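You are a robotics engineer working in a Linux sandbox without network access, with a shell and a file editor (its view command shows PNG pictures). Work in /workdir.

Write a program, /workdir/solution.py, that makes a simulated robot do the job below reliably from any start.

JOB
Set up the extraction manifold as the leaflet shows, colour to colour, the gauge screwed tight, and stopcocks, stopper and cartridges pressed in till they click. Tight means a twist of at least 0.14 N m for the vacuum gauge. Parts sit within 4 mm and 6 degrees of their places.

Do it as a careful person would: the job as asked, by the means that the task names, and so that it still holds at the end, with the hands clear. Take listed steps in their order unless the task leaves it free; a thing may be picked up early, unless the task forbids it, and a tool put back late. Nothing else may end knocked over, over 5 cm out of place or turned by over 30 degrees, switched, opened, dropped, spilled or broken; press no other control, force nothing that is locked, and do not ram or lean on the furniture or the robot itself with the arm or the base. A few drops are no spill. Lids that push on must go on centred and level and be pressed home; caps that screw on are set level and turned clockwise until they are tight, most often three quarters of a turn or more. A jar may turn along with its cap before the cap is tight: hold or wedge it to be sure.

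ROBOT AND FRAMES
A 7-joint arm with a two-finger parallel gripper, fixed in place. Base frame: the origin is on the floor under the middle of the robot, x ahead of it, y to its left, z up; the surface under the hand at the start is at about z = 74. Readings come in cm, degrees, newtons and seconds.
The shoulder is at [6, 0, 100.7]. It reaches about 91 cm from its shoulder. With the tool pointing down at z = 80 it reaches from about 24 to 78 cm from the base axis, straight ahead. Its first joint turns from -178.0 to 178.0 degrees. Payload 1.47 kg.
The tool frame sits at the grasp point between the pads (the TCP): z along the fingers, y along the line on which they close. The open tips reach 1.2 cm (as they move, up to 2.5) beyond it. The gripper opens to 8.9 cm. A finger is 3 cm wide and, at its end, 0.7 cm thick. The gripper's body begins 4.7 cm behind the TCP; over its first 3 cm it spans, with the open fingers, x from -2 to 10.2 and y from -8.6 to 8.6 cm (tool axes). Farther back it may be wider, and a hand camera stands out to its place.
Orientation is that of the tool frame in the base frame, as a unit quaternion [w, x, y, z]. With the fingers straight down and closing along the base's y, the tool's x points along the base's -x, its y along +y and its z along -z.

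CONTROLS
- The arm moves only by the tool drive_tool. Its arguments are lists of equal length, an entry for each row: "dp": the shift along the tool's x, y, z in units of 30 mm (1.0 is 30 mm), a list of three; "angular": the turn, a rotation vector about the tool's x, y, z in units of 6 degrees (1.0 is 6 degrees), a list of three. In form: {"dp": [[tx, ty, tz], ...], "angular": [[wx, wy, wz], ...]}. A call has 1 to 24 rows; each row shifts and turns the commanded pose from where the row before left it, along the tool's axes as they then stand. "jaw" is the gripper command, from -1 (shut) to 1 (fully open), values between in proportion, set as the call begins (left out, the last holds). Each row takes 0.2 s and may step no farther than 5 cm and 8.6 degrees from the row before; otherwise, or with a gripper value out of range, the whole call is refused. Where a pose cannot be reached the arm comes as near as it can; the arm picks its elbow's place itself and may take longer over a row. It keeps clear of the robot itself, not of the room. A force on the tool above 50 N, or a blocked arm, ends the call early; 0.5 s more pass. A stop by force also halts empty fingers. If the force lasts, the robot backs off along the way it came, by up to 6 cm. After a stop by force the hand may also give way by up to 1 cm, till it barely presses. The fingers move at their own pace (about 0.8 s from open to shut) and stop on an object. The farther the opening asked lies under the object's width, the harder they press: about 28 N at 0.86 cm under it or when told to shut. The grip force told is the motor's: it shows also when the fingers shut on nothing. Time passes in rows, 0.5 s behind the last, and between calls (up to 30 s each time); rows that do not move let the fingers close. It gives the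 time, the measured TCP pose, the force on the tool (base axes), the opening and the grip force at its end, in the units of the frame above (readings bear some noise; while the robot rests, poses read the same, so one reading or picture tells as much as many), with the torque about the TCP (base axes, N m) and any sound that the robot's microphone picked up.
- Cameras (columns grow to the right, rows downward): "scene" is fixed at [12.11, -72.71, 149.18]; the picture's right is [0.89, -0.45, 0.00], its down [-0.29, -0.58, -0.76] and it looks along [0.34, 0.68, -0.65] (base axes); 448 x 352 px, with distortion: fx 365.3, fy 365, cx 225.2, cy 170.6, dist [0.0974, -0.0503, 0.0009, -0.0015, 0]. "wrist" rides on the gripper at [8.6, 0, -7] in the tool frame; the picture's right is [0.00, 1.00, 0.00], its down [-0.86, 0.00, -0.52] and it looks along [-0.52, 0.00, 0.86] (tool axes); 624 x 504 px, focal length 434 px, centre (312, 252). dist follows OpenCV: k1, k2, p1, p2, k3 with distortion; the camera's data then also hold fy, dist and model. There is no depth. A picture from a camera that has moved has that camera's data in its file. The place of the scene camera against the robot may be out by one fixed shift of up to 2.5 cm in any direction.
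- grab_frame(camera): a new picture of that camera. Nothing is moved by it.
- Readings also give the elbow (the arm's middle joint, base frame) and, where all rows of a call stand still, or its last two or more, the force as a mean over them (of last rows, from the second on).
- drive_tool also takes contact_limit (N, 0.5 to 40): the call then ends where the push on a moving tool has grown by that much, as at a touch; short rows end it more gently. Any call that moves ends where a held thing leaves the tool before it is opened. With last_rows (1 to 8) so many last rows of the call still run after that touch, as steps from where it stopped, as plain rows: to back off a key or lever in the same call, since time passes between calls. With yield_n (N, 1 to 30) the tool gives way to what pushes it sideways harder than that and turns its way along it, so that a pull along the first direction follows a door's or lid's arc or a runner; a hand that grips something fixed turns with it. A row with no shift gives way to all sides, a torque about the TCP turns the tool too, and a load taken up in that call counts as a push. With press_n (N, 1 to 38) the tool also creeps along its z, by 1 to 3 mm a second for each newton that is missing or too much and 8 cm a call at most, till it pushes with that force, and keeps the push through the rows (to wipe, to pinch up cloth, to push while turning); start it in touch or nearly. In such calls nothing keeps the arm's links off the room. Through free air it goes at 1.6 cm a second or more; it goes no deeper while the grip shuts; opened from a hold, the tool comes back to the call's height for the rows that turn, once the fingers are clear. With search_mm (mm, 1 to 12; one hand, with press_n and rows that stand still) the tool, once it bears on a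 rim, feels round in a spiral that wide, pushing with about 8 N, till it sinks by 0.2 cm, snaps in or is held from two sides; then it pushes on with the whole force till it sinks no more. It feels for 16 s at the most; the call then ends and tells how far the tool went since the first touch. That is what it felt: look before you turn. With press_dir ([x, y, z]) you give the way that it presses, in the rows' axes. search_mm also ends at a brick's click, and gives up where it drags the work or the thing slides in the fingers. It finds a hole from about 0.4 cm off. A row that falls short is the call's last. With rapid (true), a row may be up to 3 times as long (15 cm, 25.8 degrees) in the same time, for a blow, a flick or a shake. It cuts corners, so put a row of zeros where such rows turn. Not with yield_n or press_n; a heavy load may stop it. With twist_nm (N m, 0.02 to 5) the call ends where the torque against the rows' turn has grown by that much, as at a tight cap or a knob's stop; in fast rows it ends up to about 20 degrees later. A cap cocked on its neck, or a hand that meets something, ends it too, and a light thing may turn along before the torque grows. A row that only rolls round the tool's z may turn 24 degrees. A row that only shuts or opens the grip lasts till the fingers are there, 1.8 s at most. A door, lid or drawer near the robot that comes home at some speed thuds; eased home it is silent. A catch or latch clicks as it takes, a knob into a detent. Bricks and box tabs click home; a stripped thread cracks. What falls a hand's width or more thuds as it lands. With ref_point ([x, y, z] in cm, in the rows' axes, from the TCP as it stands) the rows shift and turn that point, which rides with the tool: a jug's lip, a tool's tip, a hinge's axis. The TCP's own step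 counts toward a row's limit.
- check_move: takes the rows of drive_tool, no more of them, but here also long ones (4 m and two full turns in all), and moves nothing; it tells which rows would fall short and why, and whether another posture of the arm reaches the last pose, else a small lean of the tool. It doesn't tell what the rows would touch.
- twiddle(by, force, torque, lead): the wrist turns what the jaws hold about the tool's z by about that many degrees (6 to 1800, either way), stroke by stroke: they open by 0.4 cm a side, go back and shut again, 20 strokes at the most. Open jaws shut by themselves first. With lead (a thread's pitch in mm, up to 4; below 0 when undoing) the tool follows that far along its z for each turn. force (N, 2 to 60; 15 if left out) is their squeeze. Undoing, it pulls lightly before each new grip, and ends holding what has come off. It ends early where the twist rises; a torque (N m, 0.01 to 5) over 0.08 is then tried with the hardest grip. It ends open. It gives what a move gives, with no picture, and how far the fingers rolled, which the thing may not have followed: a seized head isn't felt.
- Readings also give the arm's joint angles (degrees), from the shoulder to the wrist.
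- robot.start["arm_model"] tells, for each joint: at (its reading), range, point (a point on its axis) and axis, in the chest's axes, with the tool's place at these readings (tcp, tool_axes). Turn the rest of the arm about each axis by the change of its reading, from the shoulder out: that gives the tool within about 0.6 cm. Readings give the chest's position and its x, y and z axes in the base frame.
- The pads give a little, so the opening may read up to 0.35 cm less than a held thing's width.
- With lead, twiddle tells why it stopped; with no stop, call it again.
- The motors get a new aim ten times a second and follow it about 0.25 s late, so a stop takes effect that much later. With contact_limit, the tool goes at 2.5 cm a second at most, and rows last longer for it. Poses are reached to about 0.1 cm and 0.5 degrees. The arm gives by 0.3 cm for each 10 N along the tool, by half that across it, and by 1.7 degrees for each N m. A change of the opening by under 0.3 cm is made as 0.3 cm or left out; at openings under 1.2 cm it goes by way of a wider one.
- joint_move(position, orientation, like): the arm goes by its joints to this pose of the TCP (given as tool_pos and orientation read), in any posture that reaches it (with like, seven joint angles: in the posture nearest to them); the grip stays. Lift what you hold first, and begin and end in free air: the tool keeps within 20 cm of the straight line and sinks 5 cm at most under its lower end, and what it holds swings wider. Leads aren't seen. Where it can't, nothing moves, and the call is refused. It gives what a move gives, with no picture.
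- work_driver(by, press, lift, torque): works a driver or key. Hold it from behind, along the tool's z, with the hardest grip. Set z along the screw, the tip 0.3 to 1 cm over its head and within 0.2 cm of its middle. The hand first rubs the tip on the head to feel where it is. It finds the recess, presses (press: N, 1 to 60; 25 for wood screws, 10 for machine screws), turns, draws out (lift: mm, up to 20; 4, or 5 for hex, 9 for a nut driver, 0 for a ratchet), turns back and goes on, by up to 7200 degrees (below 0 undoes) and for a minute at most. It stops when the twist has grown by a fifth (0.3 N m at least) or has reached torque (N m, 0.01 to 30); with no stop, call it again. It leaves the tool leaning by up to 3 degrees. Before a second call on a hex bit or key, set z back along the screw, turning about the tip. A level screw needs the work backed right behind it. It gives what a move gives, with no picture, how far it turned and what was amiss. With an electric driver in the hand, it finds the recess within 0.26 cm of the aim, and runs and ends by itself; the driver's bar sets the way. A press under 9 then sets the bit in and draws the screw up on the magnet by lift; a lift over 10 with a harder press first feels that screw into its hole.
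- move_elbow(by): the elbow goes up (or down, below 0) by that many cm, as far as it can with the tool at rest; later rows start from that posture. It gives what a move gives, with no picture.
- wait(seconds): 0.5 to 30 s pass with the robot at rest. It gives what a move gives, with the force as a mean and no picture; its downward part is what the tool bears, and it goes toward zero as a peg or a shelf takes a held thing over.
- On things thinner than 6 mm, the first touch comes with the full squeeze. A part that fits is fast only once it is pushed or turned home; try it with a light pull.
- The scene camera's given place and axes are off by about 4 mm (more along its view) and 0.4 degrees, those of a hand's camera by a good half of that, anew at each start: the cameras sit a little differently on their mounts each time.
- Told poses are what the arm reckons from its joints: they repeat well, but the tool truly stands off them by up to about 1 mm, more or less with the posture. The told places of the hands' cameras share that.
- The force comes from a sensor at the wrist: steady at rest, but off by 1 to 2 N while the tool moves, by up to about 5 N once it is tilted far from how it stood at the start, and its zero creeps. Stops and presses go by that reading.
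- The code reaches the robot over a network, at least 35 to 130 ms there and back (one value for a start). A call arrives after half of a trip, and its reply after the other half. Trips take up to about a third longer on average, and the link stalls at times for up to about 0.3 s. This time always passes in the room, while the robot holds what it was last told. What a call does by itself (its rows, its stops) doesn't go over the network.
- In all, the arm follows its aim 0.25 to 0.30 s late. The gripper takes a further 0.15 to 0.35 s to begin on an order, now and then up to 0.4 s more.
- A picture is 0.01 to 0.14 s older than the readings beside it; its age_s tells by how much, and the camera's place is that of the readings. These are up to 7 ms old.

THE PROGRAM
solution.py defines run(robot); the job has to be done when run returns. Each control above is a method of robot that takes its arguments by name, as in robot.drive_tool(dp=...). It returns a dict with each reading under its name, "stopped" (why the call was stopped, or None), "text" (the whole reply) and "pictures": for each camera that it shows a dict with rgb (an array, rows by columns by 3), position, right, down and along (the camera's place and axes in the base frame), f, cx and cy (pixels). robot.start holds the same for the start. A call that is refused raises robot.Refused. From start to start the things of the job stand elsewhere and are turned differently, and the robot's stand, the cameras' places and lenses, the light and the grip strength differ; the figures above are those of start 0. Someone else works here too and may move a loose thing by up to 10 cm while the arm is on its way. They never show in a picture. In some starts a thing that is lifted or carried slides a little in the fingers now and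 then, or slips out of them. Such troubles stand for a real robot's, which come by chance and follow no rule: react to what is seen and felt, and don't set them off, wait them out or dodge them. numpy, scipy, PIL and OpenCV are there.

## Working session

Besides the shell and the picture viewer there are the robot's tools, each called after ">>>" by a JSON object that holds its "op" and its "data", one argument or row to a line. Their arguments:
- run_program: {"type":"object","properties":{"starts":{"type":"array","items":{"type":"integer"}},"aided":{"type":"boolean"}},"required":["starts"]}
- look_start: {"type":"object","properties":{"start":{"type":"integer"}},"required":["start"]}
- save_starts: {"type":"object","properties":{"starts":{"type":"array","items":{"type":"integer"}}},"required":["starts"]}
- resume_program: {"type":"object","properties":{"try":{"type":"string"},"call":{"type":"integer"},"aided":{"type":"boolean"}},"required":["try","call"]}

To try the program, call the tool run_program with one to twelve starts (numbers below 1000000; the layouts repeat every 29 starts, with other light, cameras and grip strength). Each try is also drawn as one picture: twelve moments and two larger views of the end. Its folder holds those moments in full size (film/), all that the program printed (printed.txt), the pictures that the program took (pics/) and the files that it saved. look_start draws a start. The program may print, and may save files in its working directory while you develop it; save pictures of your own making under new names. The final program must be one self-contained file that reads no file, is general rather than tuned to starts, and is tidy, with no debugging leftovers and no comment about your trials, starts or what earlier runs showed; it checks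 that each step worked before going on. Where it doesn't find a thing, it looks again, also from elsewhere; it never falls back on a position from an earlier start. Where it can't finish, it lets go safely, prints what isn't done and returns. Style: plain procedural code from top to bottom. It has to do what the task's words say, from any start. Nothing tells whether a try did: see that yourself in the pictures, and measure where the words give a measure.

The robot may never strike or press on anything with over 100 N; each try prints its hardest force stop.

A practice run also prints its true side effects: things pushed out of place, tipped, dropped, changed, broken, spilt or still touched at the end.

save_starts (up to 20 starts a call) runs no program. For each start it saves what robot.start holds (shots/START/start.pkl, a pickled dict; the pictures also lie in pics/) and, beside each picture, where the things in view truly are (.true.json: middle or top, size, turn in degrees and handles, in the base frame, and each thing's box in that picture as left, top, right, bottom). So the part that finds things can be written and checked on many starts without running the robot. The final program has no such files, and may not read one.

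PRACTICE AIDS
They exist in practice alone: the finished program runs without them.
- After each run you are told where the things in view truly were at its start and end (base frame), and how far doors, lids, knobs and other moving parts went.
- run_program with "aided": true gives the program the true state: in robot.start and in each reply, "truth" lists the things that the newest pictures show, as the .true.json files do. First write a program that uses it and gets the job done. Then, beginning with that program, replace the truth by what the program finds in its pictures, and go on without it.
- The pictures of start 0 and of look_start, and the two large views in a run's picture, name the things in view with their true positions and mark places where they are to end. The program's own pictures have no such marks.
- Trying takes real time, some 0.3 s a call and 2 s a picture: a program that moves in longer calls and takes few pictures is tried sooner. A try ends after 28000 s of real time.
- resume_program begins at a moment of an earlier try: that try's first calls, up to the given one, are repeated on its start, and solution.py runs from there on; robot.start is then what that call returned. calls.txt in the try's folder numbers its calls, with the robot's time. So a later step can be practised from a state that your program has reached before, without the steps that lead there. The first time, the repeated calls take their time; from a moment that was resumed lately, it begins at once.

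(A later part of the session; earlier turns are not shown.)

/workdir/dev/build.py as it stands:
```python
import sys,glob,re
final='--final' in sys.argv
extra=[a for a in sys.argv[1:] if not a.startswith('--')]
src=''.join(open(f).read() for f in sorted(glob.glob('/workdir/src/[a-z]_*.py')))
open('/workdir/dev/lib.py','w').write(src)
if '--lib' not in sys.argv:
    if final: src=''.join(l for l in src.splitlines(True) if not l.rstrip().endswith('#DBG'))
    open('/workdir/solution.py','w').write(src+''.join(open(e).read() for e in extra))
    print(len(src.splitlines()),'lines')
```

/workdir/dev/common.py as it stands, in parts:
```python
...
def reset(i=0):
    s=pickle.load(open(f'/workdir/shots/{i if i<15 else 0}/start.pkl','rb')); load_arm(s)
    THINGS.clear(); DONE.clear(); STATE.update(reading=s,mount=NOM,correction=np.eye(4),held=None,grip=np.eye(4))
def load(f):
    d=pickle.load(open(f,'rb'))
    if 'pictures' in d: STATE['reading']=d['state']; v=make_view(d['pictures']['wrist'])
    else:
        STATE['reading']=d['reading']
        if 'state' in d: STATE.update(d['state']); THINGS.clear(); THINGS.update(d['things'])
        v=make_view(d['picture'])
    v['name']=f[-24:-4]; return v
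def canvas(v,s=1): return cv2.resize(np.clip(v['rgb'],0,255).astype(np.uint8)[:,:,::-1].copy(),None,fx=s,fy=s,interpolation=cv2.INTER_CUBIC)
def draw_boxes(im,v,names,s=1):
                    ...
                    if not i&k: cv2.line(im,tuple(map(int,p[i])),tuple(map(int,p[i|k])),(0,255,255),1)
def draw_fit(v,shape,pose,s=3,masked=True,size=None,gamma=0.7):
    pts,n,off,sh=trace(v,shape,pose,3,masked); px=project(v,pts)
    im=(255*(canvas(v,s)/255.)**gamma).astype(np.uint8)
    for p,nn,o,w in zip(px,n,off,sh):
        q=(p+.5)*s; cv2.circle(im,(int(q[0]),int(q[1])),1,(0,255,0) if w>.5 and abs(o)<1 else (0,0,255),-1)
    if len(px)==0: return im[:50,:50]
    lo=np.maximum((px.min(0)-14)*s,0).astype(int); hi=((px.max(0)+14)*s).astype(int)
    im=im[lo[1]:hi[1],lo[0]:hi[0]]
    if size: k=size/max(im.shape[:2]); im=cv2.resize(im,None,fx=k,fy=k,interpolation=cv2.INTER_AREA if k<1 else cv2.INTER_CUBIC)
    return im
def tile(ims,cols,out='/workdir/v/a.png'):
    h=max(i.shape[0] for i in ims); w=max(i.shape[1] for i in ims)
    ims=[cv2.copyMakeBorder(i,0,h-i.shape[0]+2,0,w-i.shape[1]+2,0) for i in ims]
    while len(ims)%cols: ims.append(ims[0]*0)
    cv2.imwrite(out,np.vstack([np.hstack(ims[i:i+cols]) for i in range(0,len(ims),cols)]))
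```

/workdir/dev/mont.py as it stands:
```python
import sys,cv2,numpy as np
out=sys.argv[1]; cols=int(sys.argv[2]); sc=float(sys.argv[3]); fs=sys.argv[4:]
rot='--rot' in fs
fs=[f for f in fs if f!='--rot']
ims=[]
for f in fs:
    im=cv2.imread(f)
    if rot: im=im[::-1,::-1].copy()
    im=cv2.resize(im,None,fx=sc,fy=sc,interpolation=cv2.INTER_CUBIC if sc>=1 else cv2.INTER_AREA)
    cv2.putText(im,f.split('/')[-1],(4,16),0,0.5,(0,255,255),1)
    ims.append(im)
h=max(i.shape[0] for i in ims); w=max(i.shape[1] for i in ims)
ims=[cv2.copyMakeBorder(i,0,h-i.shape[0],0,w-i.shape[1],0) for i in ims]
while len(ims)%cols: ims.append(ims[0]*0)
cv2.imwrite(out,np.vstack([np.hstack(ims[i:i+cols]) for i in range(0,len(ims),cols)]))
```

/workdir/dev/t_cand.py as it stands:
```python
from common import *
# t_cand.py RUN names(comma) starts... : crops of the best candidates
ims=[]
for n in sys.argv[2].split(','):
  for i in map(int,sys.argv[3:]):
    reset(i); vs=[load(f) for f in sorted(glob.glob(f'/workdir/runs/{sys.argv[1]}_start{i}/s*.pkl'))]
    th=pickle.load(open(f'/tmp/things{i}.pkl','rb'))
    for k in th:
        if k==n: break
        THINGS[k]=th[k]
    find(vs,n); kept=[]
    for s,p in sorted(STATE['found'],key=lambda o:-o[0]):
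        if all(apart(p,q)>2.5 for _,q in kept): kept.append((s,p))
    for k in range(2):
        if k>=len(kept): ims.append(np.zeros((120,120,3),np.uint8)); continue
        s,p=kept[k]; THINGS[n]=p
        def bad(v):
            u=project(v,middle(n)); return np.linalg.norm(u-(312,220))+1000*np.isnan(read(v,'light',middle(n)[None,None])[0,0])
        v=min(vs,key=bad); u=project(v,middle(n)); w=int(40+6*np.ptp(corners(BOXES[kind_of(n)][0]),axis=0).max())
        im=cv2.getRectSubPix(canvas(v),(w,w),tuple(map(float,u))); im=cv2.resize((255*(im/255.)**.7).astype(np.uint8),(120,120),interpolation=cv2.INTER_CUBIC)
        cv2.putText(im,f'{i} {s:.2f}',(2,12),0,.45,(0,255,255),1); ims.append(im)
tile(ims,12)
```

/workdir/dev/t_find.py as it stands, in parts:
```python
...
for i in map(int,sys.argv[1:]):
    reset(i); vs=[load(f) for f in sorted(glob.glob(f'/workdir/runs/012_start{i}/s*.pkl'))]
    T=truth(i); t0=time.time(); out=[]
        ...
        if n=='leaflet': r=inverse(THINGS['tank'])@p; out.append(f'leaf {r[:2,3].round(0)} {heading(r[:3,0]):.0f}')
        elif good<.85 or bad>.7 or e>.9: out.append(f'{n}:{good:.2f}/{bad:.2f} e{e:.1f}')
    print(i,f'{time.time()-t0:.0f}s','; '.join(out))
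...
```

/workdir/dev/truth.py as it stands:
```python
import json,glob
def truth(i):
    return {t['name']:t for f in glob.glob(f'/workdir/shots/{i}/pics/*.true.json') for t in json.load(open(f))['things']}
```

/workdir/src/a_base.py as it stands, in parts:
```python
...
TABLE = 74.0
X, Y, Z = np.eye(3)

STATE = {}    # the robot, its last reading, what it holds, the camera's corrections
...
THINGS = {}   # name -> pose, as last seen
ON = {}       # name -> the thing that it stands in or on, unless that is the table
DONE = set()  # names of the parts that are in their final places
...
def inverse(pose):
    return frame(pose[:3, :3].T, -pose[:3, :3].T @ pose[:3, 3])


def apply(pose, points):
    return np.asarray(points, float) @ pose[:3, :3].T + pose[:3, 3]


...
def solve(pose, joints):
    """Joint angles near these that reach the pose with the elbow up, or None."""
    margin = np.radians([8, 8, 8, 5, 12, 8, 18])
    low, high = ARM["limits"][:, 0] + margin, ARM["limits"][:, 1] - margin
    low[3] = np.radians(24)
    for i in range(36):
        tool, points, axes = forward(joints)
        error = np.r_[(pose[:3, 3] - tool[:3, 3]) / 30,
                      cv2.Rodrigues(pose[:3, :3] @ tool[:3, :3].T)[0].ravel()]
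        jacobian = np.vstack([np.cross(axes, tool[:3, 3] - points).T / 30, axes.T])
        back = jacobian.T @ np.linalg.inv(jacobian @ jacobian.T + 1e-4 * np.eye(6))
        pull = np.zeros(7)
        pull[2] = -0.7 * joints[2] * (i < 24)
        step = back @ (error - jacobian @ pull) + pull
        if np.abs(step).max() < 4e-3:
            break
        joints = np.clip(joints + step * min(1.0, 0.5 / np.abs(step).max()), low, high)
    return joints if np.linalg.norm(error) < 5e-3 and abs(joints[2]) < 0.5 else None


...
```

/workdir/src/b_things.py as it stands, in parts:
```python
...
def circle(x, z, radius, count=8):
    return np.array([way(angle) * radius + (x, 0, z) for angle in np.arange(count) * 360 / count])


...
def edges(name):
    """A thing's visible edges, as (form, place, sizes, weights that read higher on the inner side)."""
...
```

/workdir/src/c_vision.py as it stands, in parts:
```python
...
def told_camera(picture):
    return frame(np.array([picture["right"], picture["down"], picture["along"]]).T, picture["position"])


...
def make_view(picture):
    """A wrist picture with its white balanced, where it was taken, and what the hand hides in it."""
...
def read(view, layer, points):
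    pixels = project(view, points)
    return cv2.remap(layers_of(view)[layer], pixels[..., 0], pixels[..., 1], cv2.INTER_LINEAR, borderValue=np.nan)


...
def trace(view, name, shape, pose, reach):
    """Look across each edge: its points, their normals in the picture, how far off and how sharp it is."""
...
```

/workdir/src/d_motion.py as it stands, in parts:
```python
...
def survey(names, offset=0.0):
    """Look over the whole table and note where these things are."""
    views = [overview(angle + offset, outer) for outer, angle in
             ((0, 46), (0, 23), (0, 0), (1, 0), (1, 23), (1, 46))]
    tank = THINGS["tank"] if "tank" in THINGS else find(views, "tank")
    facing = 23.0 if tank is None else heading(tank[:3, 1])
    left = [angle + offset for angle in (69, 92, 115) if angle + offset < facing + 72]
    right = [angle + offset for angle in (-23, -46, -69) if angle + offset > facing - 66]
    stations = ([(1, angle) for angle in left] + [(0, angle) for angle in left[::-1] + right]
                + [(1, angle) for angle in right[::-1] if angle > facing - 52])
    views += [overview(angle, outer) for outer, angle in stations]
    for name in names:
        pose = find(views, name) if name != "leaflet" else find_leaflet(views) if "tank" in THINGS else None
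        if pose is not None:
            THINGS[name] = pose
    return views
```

```bash
cd /workdir
ls runs/013_start12 | head -50 | tr '\n' ' '; ls runs/013_start12/pics | grep png | tr '\n' ' '; for i in 0 1 3 4 7 9 10 12; do echo == $i; grep -v -E "gauge$|stopper$|stopcock$|cartridge$" runs/013_start$i/log.txt | cut -c1-220; done; tail -4 runs/013_start12/calls.txt
```

```text
calls.txt film film.png log.txt pics printed.txt solution.py v0003.pkl v0006.pkl v0009.pkl v0012.pkl v0015.pkl v0018.pkl v0021.pkl v0024.pkl v0027.pkl v0030.pkl v0033.pkl v0036.pkl v0039.pkl v0042.pkl v0045.pkl v0048.pkl v0051.pkl v0054.pkl v0057.pkl v0060.pkl v0063.pkl v0066.pkl v0069.pkl v0072.pkl v0075.pkl 000_scene.png 000_wrist.png 003_wrist.png 007_wrist.png 010_wrist.png 014_wrist.png 017_wrist.png 021_wrist.png 024_wrist.png 028_wrist.png 031_wrist.png 036_wrist.png 039_wrist.png 043_wrist.png 047_wrist.png 050_wrist.png 054_wrist.png 058_wrist.png 061_wrist.png 065_wrist.png 068_wrist.png 072_wrist.png 076_wrist.png 079_wrist.png 083_wrist.png 086_wrist.png 090_wrist.png == 0
33 t36 survey done
54 t68 cal done
== 1
33 t34 survey done
54 t66 cal done
== 3
36 t39 survey done
57 t70 cal done
== 4
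36 t38 survey done
57 t70 cal done
== 7
36 t38 survey done
57 t69 cal done
== 9
36 t36 survey done
57 t68 cal done
== 10
36 t38 survey done
57 t68 cal done
== 12
27 t27 refused it found no way there; nothing moved
36 t39 survey done
57 t71 cal done
75 t95 refused it found no way there; nothing moved
77 t105 drive_tool: stopped in row 2: the arm was blocked (arm near the robot's  heard None F[-0.1, -0.3, 0.5] at [-13.36, 58.15, 95.93]
74 95.3 s wait
75 95.3 s grab_frame
76 102.4 s drive_tool
77 105.3 s drive_tool
```

```bash
cd /workdir && ls runs/013_start12/film && python dev/mont.py v/a.png 3 1.0 $(ls runs/013_start12/film/* | sed -n '3p;4p;5p;11p;12p;13p') && python - <<'EOF'
import pickle
for k in (24,27,30,72,75):
    d=pickle.load(open(f'/workdir/runs/013_start12/v{k:04d}.pkl','rb')); r=d['reading']; print(k,r['tool_pos'],r['joint angles'],r['elbow'])
EOF
```

```text
00_0s.png
01_6s.png
02_17s.png
03_23s.png
04_38s.png
05_45s.png
06_58s.png
07_66s.png
08_79s.png
09_87s.png
10_102s.png
11_105s.png
24 [4.14, 53.96, 103.94] [89.6, -11.8, 2.4, 138.8, 0.7, 7.9, -0.2] [5.81, -0.88, 130.51]
27 [-16.71, 48.99, 103.96] [112.4, -11.8, 2.7, 138.8, 2.3, 8.1, -1.9] [6.08, -0.9, 130.5]
30 [-11.56, 37.58, 105.45] [122.8, -28.3, -6.6, 135.8, -4.4, 52.2, 3.5] [11.51, -7.5, 128.99]
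72 [43.15, 30.27, 91.95] [43.7, -7.7, -4.7, 143.8, -2.0, 19.0, 1.5] [7.19, 0.59, 130.41]
75 [3.72, 51.33, 95.65] [90.3, 8.9, 2.5, 107.8, -0.6, 63.3, 0.2] [5.7, 9.71, 128.78]
```

View /workdir/v/a.png

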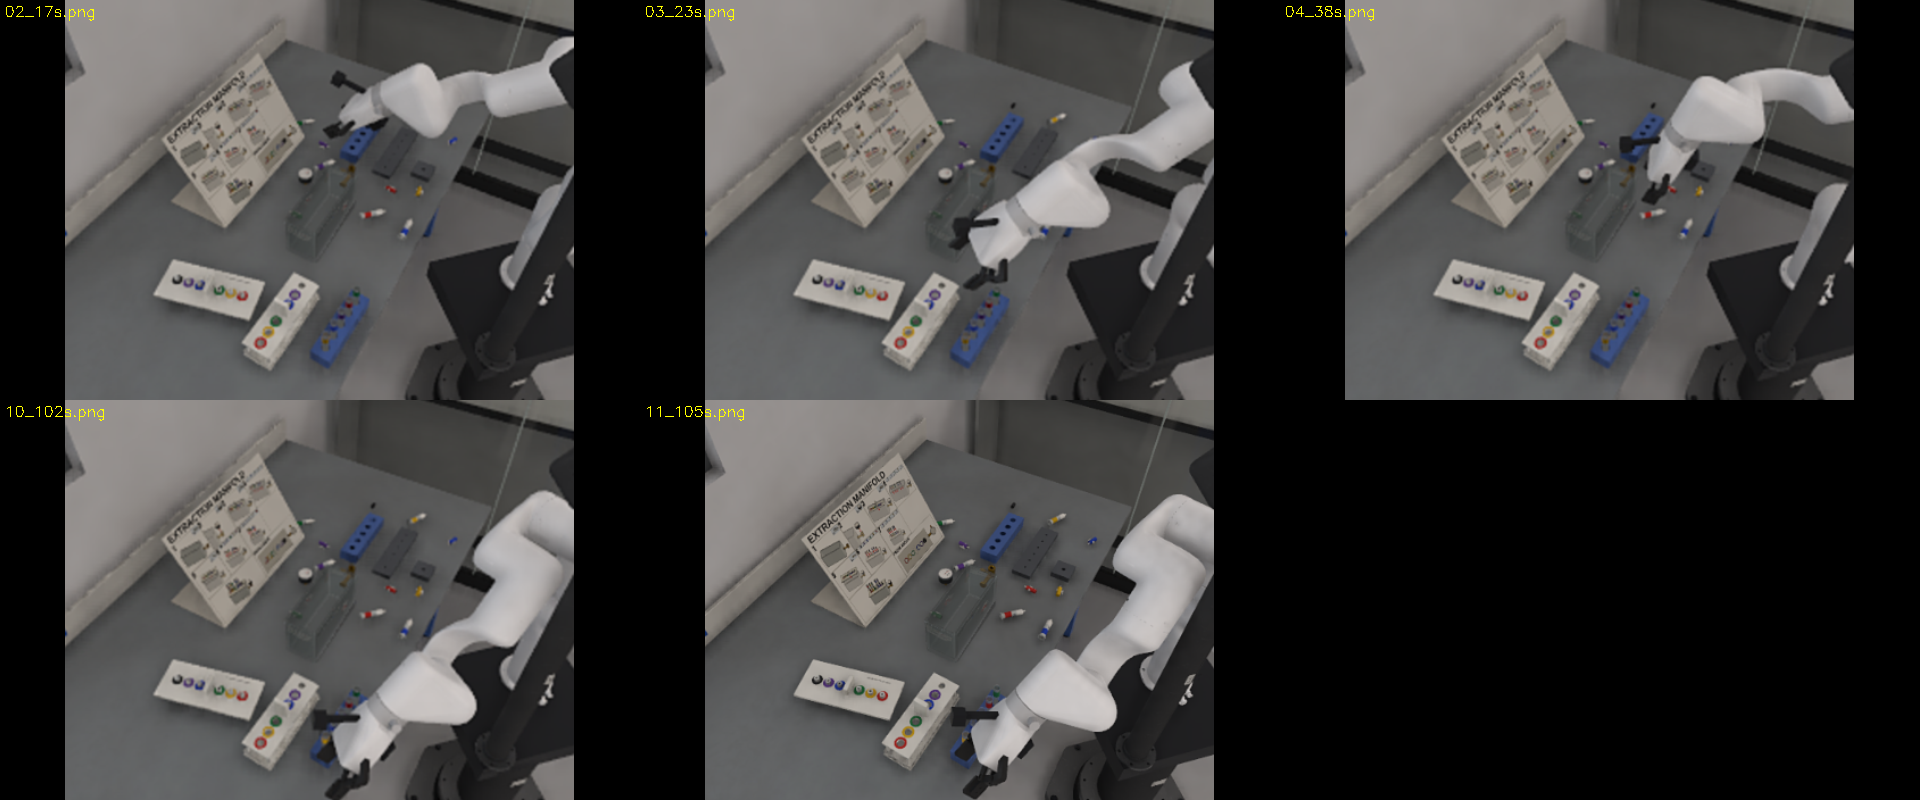

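```bash
cd /workdir && python - <<'EOF'
import sys; sys.path.insert(0,'dev')
from common import *
ims=[]
for i in range(15):
    reset(i); s=STATE['reading']; p=s['pictures']['scene']; c=told_camera(p)
    im=p['rgb'][:,:,::-1].copy()
    def pr(P):
        q=apply(inverse(c),P); return q[:,:2]/q[:,2:]*p['f']+(p['cx'],p['cy'])
    u=pr(np.array([[-8,12,80.]]))[0]
    if not(-10<u[0]<460 and 0<u[1]<360): continue
    for x in (-20,-10,0,10):
        for y in (-10,0,10,20):
            u=pr(np.array([[x,y,74.]]))[0]; cv2.circle(im,(int(u[0]),int(u[1])),2,(0,255,255) if (x,y)!=(0,0) else (0,0,255),-1)
    cv2.putText(im,f'{i} {c[:3,3].round()}',(4,14),0,.45,(0,255,255),1); ims.append(im)
print(len(ims)); tile(ims[:9],3)
EOF
```

```text
14
```

View /workdir/v/a.png

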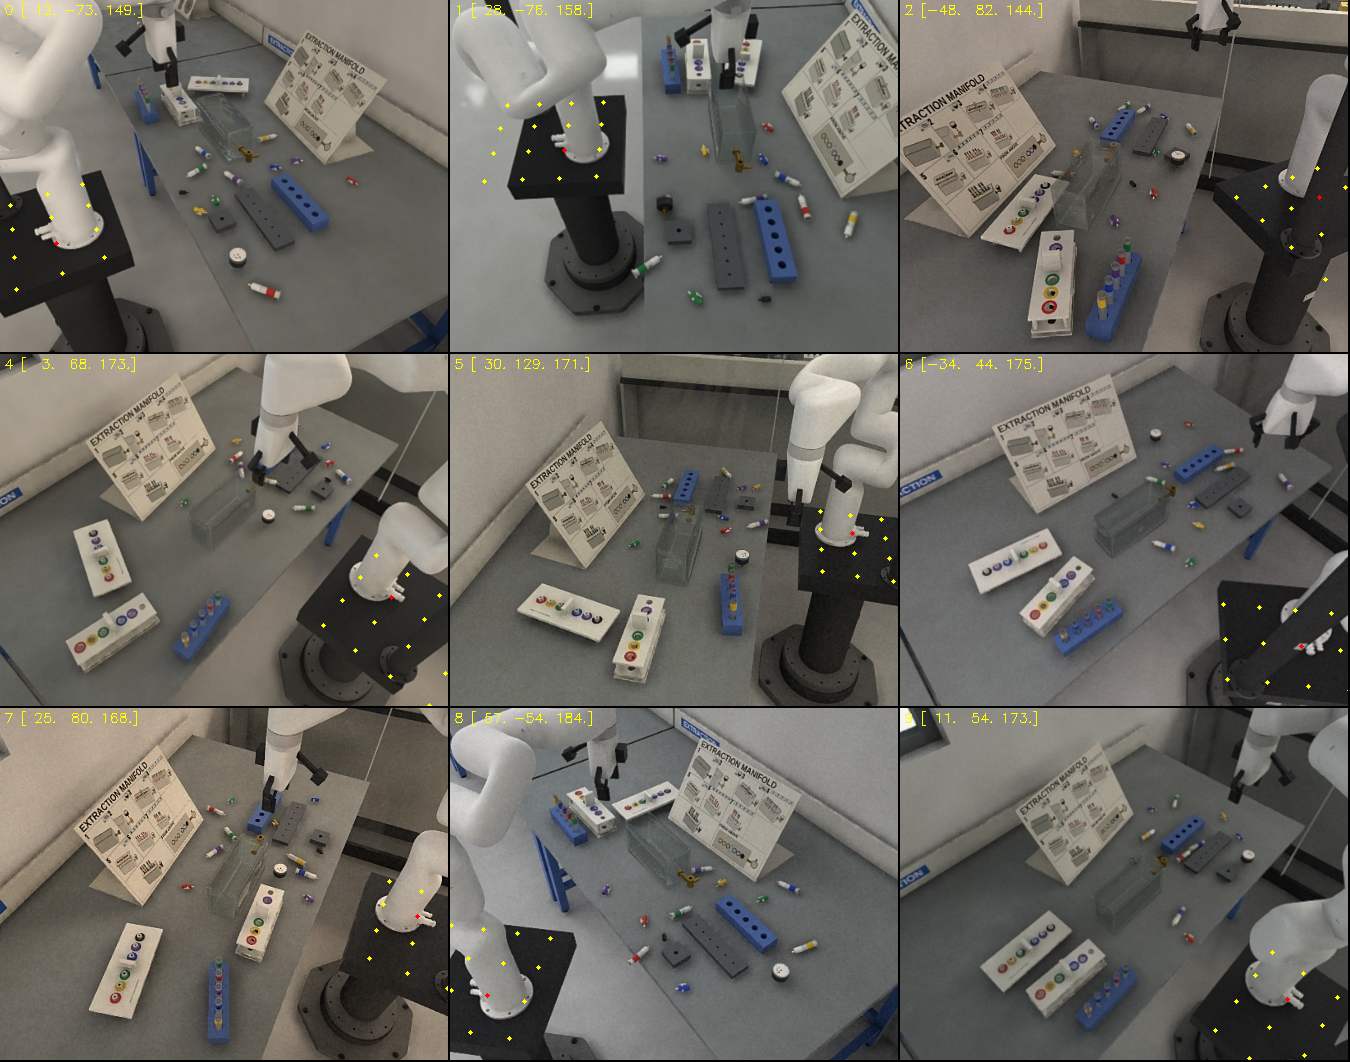

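```bash
cd /workdir && python - <<'EOF'
p='src/a_base.py'; s=open(p).read()
s=s.replace('''X, Y, Z = np.eye(3)
''','''MAST = np.array([-12.0, 16.0])    # the post on the robot's own stand
X, Y, Z = np.eye(3)
''')
s=s.replace('''    low[3] = np.radians(24)
''','''    low[3], high[0] = np.radians([24, 100])
''')
s=s.replace('''    return joints if np.linalg.norm(error) < 5e-3 and abs(joints[2]) < 0.5 else None
''','''    off_mast = np.linalg.norm(np.linspace(points[3], points[5], 6)[:, :2] - MAST, axis=1)
    clear = off_mast[0] > 15 and off_mast.min() > 12
    return joints if np.linalg.norm(error) < 5e-3 and abs(joints[2]) < 0.5 and clear else None
''')
open(p,'w').write(s)
p='src/d_motion.py'; s=open(p).read()
s=s.replace("for angle in (69, 92, 115) if angle + offset < facing + 72]","for angle in (69, 92) if angle + offset < facing + 72]")
open(p,'w').write(s)
p='dev/common.py'; s=open(p).read()
a=s.index('def load('); b=s.index('def canvas')
s=s[:a]+'''import json
_idx={}
def load(f,state=True):
    d=pickle.load(open(f,'rb'))
    if 'pictures' in d: STATE['reading']=d['state']; v=make_view(d['pictures']['wrist'])
    else:
        STATE['reading']=d['reading']
        if 'state' in d:
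            D=os.path.dirname(f)
            if D not in _idx: _idx[D]={(tuple(j['position']),j['age_s']):g for g in glob.glob(D+'/pics/*wrist.json') for j in [json.load(open(g))]}
            d['picture']['rgb']=cv2.imread(_idx[D][(tuple(np.round(d['picture']['position'],2).tolist()),d['picture']['age_s'])][:-4]+'png')[:,:,::-1]
            if state:
                STATE.update(d['state'])
                for a,b in ((THINGS,'things'),(ON,'on'),(DONE,'done')): a.clear(); a.update(d[b])
            else: STATE['mount']=d['state']['mount']
        v=make_view(d['picture'])
    v['name']=f[-24:-4]; return v
def marks(run):
    return {' '.join(l.split()[2:]):int(l.split()[0]) for l in open(f'/workdir/runs/{run}/log.txt')}
def views(run,a=0,b=9999,state=False):
    return [load(f,state) for f in sorted(glob.glob(f'/workdir/runs/{run}/v*.pkl')) if a<int(f[-8:-4])<=b]
def survey_views(run): return views(run,0,marks(run)['survey done'])
'''+s[b:]
s=s.replace("def draw_fit(v,shape,pose,s=3,masked=True,size=None,gamma=0.7):\n    pts,n,off,sh=trace(v,shape,pose,3,masked)","def draw_fit(v,name,pose=None,s=3,size=None,gamma=0.7):\n    pts,n,off,sh=trace(v,name,edges(name),THINGS[name] if pose is None else pose,3)")
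s=s.replace("THINGS.clear(); DONE.clear();","THINGS.clear(); DONE.clear(); ON.clear();")
open(p,'w').write(s)
p='dev/t_find.py'; s=open(p).read()
s=s.replace("vs=[load(f) for f in sorted(glob.glob(f'/workdir/runs/012_start{i}/s*.pkl'))]","vs=survey_views(f'013_start{i}')").replace("good<.85 or bad>.7 or e>.9","good<.9 or bad>.74 or e>.9").replace(" e{e:.1f}'"," '+(f'e{e:.1f}' if e>.9 else '')")
open(p,'w').write(s)
p='dev/t_cand.py'; s=open(p).read()
s=s.replace("vs=[load(f) for f in sorted(glob.glob(f'/workdir/runs/{sys.argv[1]}_start{i}/s*.pkl'))]","vs=survey_views(f'{sys.argv[1]}_start{i}')")
open(p,'w').write(s)
EOF
cd dev && (python t_find.py 0 1 3 4 > /tmp/o1 & sleep 1; python t_find.py 7 9 10 12 > /tmp/o2; wait; cat /tmp/o1 /tmp/o2)
```

```text
0 5s lid:0.83/0.00 ; leaf [ 3. 24.] -1; cartridge stand:0.95/0.86 ; tube stand:0.95/0.75 ; stopcock stand:1.07/0.87 
1 4s lid:0.88/0.00 ; leaf [ 3. 22.] 8; cartridge stand:0.95/0.86 ; yellow cartridge:0.77/0.00 ; gauge stand:0.94/0.75 ; stopper:1.03/0.74 
3 4s leaf [ 0. 18.] 3; tube stand:0.95/0.83 ; stopcock stand:1.03/0.78 ; gauge:0.77/0.69 ; gauge stand:0.96/0.79 ; stopper:1.07/0.85 
4 4s lid:0.85/0.00 ; leaf [ 3. 23.] 6; cartridge stand:1.01/0.83 ; tube stand:1.03/0.87 ; stopcock stand:1.03/0.76 ; blue cartridge:0.80/0.00 ; gauge:1.03/0.82 ; gauge stand:0.97/0.84 ; stopper:1.03/0.83 
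7 4s lid:0.76/0.00 ; leaf [ 3. 24.] -2; cartridge stand:1.01/0.86 ; gauge:1.03/0.97 ; gauge stand:0.97/0.84 ; stopper:1.04/0.84 
9 4s leaf [13. 24.] 8; cartridge stand:0.95/0.83 ; tube stand:0.95/0.80 ; gauge stand:0.94/0.85 ; stopper:1.02/0.74 
10 4s lid:0.83/0.00 ; leaf [15. 22.] -3; cartridge stand:1.01/0.83 ; gauge stand:0.95/0.80 ; stopper:1.00/0.81 
12 4s lid:0.84/0.00 ; leaf [ 7. 23.] -2; tube stand:0.97/0.85 ; stopcock stand:1.07/0.85 ; green stopcock:0.88/0.00 ; gauge stand:1.00/0.76 
```

```bash
cd /workdir; ls -la . src dev runs; cat src/a_base.py
```

```text
.:
total 96
drwxr-xr-x  9 agent agent  4096 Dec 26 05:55 .
drwxr-xr-x 22 root  root   4096 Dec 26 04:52 ..
drwxr-xr-x  2 agent agent  4096 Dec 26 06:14 dev
drwxr-xr-x  2 agent agent  4096 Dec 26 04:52 pics
drwxr-xr-x 32 agent agent  4096 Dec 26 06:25 runs
drwxr-xr-x 17 agent agent  4096 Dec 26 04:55 shots
-rw-r--r--  1 agent agent 49859 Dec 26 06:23 solution.py
drwxr-xr-x  2 agent agent  4096 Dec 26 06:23 src
drwxr-xr-x  3 agent agent  4096 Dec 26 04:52 start0
drwxr-xr-x  2 agent agent  4096 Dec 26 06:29 v

dev:
total 124
drwxr-xr-x 2 agent agent  4096 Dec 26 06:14 .
drwxr-xr-x 9 agent agent  4096 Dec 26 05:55 ..
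-rw-r--r-- 1 agent agent  1823 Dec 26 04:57 base0.py
-rw-r--r-- 1 agent agent   480 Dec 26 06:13 build.py
-rw-r--r-- 1 agent agent  2849 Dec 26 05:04 cal1.py
-rw-r--r-- 1 agent agent  3204 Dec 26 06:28 common.py
-rw-r--r-- 1 agent agent   176 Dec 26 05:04 d0.npy
-rw-r--r-- 1 agent agent  1447 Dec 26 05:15 exp0.py
-rw-r--r-- 1 agent agent  3852 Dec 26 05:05 geo.py
-rw-r--r-- 1 agent agent  2363 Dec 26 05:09 kin0.py
-rw-r--r-- 1 agent agent 48845 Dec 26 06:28 lib.py
-rw-r--r-- 1 agent agent  1475 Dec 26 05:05 m1.py
-rw-r--r-- 1 agent agent  1260 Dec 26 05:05 m2.py
-rw-r--r-- 1 agent agent   600 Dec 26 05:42 m3.py
-rw-r--r-- 1 agent agent   680 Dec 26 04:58 mont.py
-rw-r--r-- 1 agent agent   541 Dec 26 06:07 old.py
-rw-r--r-- 1 agent agent   483 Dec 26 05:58 sv.py
-rw-r--r-- 1 agent agent  1138 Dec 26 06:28 t_cand.py
-rw-r--r-- 1 agent agent  1565 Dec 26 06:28 t_find.py
-rw-r--r-- 1 agent agent   153 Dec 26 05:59 truth.py

runs:
total 128
drwxr-xr-x 32 agent agent 4096 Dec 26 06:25 .
drwxr-xr-x  9 agent agent 4096 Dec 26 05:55 ..
drwxr-xr-x  3 agent agent 4096 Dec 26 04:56 002_start1
drwxr-xr-x  4 agent agent 4096 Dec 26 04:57 003_start0
drwxr-xr-x  4 agent agent 4096 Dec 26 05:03 004_start0
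drwxr-xr-x  4 agent agent 4096 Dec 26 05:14 005_start0
drwxr-xr-x  4 agent agent 4096 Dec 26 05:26 006_start0
drwxr-xr-x  4 agent agent 4096 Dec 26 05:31 007_start0
drwxr-xr-x  4 agent agent 4096 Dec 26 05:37 008_start0
drwxr-xr-x  4 agent agent 4096 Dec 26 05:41 009_start0
drwxr-xr-x  4 agent agent 4096 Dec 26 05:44 010_start0
drwxr-xr-x  4 agent agent 4096 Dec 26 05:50 011_start0
drwxr-xr-x  4 agent agent 4096 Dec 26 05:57 012_start0
drwxr-xr-x  4 agent agent 4096 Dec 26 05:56 012_start1
drwxr-xr-x  4 agent agent 4096 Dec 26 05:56 012_start10
drwxr-xr-x  4 agent agent 4096 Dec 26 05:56 012_start11
drwxr-xr-x  4 agent agent 4096 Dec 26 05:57 012_start2
drwxr-xr-x  4 agent agent 4096 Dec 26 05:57 012_start3
drwxr-xr-x  4 agent agent 4096 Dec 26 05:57 012_start4
drwxr-xr-x  4 agent agent 4096 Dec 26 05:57 012_start5
drwxr-xr-x  4 agent agent 4096 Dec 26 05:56 012_start6
drwxr-xr-x  4 agent agent 4096 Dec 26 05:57 012_start7
drwxr-xr-x  4 agent agent 4096 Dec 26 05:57 012_start8
drwxr-xr-x  4 agent agent 4096 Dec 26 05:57 012_start9
drwxr-xr-x  4 agent agent 4096 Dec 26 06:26 013_start0
drwxr-xr-x  4 agent agent 4096 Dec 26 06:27 013_start1
drwxr-xr-x  4 agent agent 4096 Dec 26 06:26 013_start10
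drwxr-xr-x  4 agent agent 4096 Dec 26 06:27 013_start12
drwxr-xr-x  4 agent agent 4096 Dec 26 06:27 013_start3
drwxr-xr-x  4 agent agent 4096 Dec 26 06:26 013_start4
drwxr-xr-x  4 agent agent 4096 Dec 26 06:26 013_start7
drwxr-xr-x  4 agent agent 4096 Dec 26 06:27 013_start9

src:
total 64
drwxr-xr-x 2 agent agent  4096 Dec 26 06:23 .
drwxr-xr-x 9 agent agent  4096 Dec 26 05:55 ..
-rw-r--r-- 1 agent agent  6003 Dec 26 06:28 a_base.py
-rw-r--r-- 1 agent agent 11210 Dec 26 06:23 b_things.py
-rw-r--r-- 1 agent agent 20823 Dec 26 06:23 c_vision.py
-rw-r--r-- 1 agent agent 10809 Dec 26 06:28 d_motion.py
"""Set up the extraction manifold: gauge, rack, tubes, lid, stopper, stopcocks, cartridges.

Lengths are in cm, angles in degrees, poses are 4x4 matrices in the base frame.
"""
import itertools
import pickle, time  #DBG

import cv2
import numpy as np
from scipy.ndimage import gaussian_filter1d, map_coordinates

TABLE = 74.0
MAST = np.array([-12.0, 16.0])    # the post on the robot's own stand
X, Y, Z = np.eye(3)

STATE = {}    # the robot, its last reading, what it holds, the camera's corrections
ARM = {}      # the arm's kinematic model
THINGS = {}   # name -> pose, as last seen
ON = {}       # name -> the thing that it stands in or on, unless that is the table
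DONE = set()  # names of the parts that are in their final places


# ---------------------------------------------------------------- geometry

def unit(v):
    return v / np.maximum(np.linalg.norm(v, axis=-1, keepdims=True), 1e-9)


def way(angle):
    """Level unit vector that points along this heading."""
    return np.array([np.cos(np.radians(angle)), np.sin(np.radians(angle)), 0.0])


def heading(v):
    return np.degrees(np.arctan2(v[1], v[0]))


def wrap(angle):
    return (angle + 180.0) % 360.0 - 180.0


def frame(rotation=np.eye(3), origin=(0, 0, 0)):
    pose = np.eye(4)
    pose[:3, :3], pose[:3, 3] = rotation, origin
    return pose


def turn(axis, angle):
    return frame(cv2.Rodrigues(np.radians(angle) * np.asarray(axis, float))[0])


def shift(v):
    return frame(origin=v)


def inverse(pose):
    return frame(pose[:3, :3].T, -pose[:3, :3].T @ pose[:3, 3])


def apply(pose, points):
    return np.asarray(points, float) @ pose[:3, :3].T + pose[:3, 3]


def turn_between(a, b):
    """Rotation vector from pose a to pose b, in a's axes and in degrees."""
    return np.degrees(cv2.Rodrigues(a[:3, :3].T @ b[:3, :3])[0].ravel())


def apart(a, b):
    return np.linalg.norm(a[:3, 3] - b[:3, 3])


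def level(origin, angle):
    """Upright pose whose x axis points along this heading."""
    return shift(origin) @ turn(Z, angle)


def hand(angle, pitch=0.0, roll=0.0):
    """Tool orientation: camera side along this heading; pitch leans the fingers that way."""
    return turn(Z, angle) @ turn(X, 180 + roll) @ turn(Y, pitch)


def bearing(point):
    """Heading and distance of a point from the arm's first axis."""
    v = point[:2] - ARM["points"][0, :2]
    return heading(v), np.hypot(*v)


# ---------------------------------------------------------------- kinematics

def load_arm(start):
    model = start["arm_model"]
    chest = frame(np.array(start["chest axes"]).T, start["chest position"])
    axes = unit(np.array(model["axis"]) @ chest[:3, :3].T)
    cross = np.array([np.cross(np.eye(3), axis) for axis in axes])
    ARM.update(zero=np.radians(model["at"]), limits=np.radians(model["range"]),
               points=apply(chest, model["point"]), axes=axes, cross=cross, cross2=cross @ cross,
               tool=chest @ frame(np.array(model["tool_axes"]).T, model["tcp"]))


def forward(joints):
    """Tool pose, and a point on and the direction of each joint's axis."""
    change = (joints - ARM["zero"])[:, None, None]
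    turns = np.eye(3) + np.sin(change) * ARM["cross"] + (1 - np.cos(change)) * ARM["cross2"]
    rotation, offset = np.eye(3), np.zeros(3)
    points, axes = np.empty((7, 3)), np.empty((7, 3))
    for i in range(7):
        points[i] = rotation @ ARM["points"][i] + offset
        axes[i] = rotation @ ARM["axes"][i]
        rotation = rotation @ turns[i]
        offset = points[i] - rotation @ ARM["points"][i]
    return frame(rotation, offset) @ ARM["tool"], points, axes


def solve(pose, joints):
    """Joint angles near these that reach the pose with the elbow up, or None."""
    margin = np.radians([8, 8, 8, 5, 12, 8, 18])
    low, high = ARM["limits"][:, 0] + margin, ARM["limits"][:, 1] - margin
    low[3], high[0] = np.radians([24, 100])
    for i in range(36):
        tool, points, axes = forward(joints)
        error = np.r_[(pose[:3, 3] - tool[:3, 3]) / 30,
                      cv2.Rodrigues(pose[:3, :3] @ tool[:3, :3].T)[0].ravel()]
        jacobian = np.vstack([np.cross(axes, tool[:3, 3] - points).T / 30, axes.T])
        back = jacobian.T @ np.linalg.inv(jacobian @ jacobian.T + 1e-4 * np.eye(6))
        pull = np.zeros(7)
        pull[2] = -0.7 * joints[2] * (i < 24)
        step = back @ (error - jacobian @ pull) + pull
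        if np.abs(step).max() < 4e-3:
            break
        joints = np.clip(joints + step * min(1.0, 0.5 / np.abs(step).max()), low, high)
    off_mast = np.linalg.norm(np.linspace(points[3], points[5], 6)[:, :2] - MAST, axis=1)
    clear = off_mast[0] > 15 and off_mast.min() > 12
    return joints if np.linalg.norm(error) < 5e-3 and abs(joints[2]) < 0.5 and clear else None


def posture(pose):
    """The plain elbow-up posture for a pose, or None where it is out of reach."""
    wrist = apply(pose, [0, 0, -25])
    if not 26 < np.linalg.norm(wrist - ARM["points"][1]) < 74 or bearing(wrist)[1] < 21:
        return None
    angle = bearing(wrist)[0]
    roll = wrap(angle - heading(pose[:3, 0] + pose[:3, 2] * pose[2, 0]))
    found = [solve(pose, np.radians([angle, 10, 0, 85, 0, 70, np.clip(roll, -150, 150)]))]
    if pose[:3, 2] @ way(angle) > 0.2:
        found.append(solve(pose, np.radians([angle, 30, 0, 120, 0, -50, np.clip(roll, -90, 90)])))
    found = [joints for joints in found if joints is not None]
    return min(found, key=lambda joints: abs(joints[4]) + 0.6 * abs(joints[6]), default=None)


def tool_pose():
    w, *v = unit(np.array(STATE["reading"]["orientation"], float))
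    cross = np.cross(np.eye(3), v)
    return frame(np.eye(3) + 2 * w * cross + 2 * cross @ cross, STATE["reading"]["tool_pos"])


def joint_angles():
    return np.radians(STATE["reading"]["joint angles"])


def quaternion(pose):
    vector = cv2.Rodrigues(pose[:3, :3].copy())[0].ravel()
    half = np.linalg.norm(vector) / 2
    return [float(np.cos(half))] + (unit(vector) * np.sin(half)).tolist()
```

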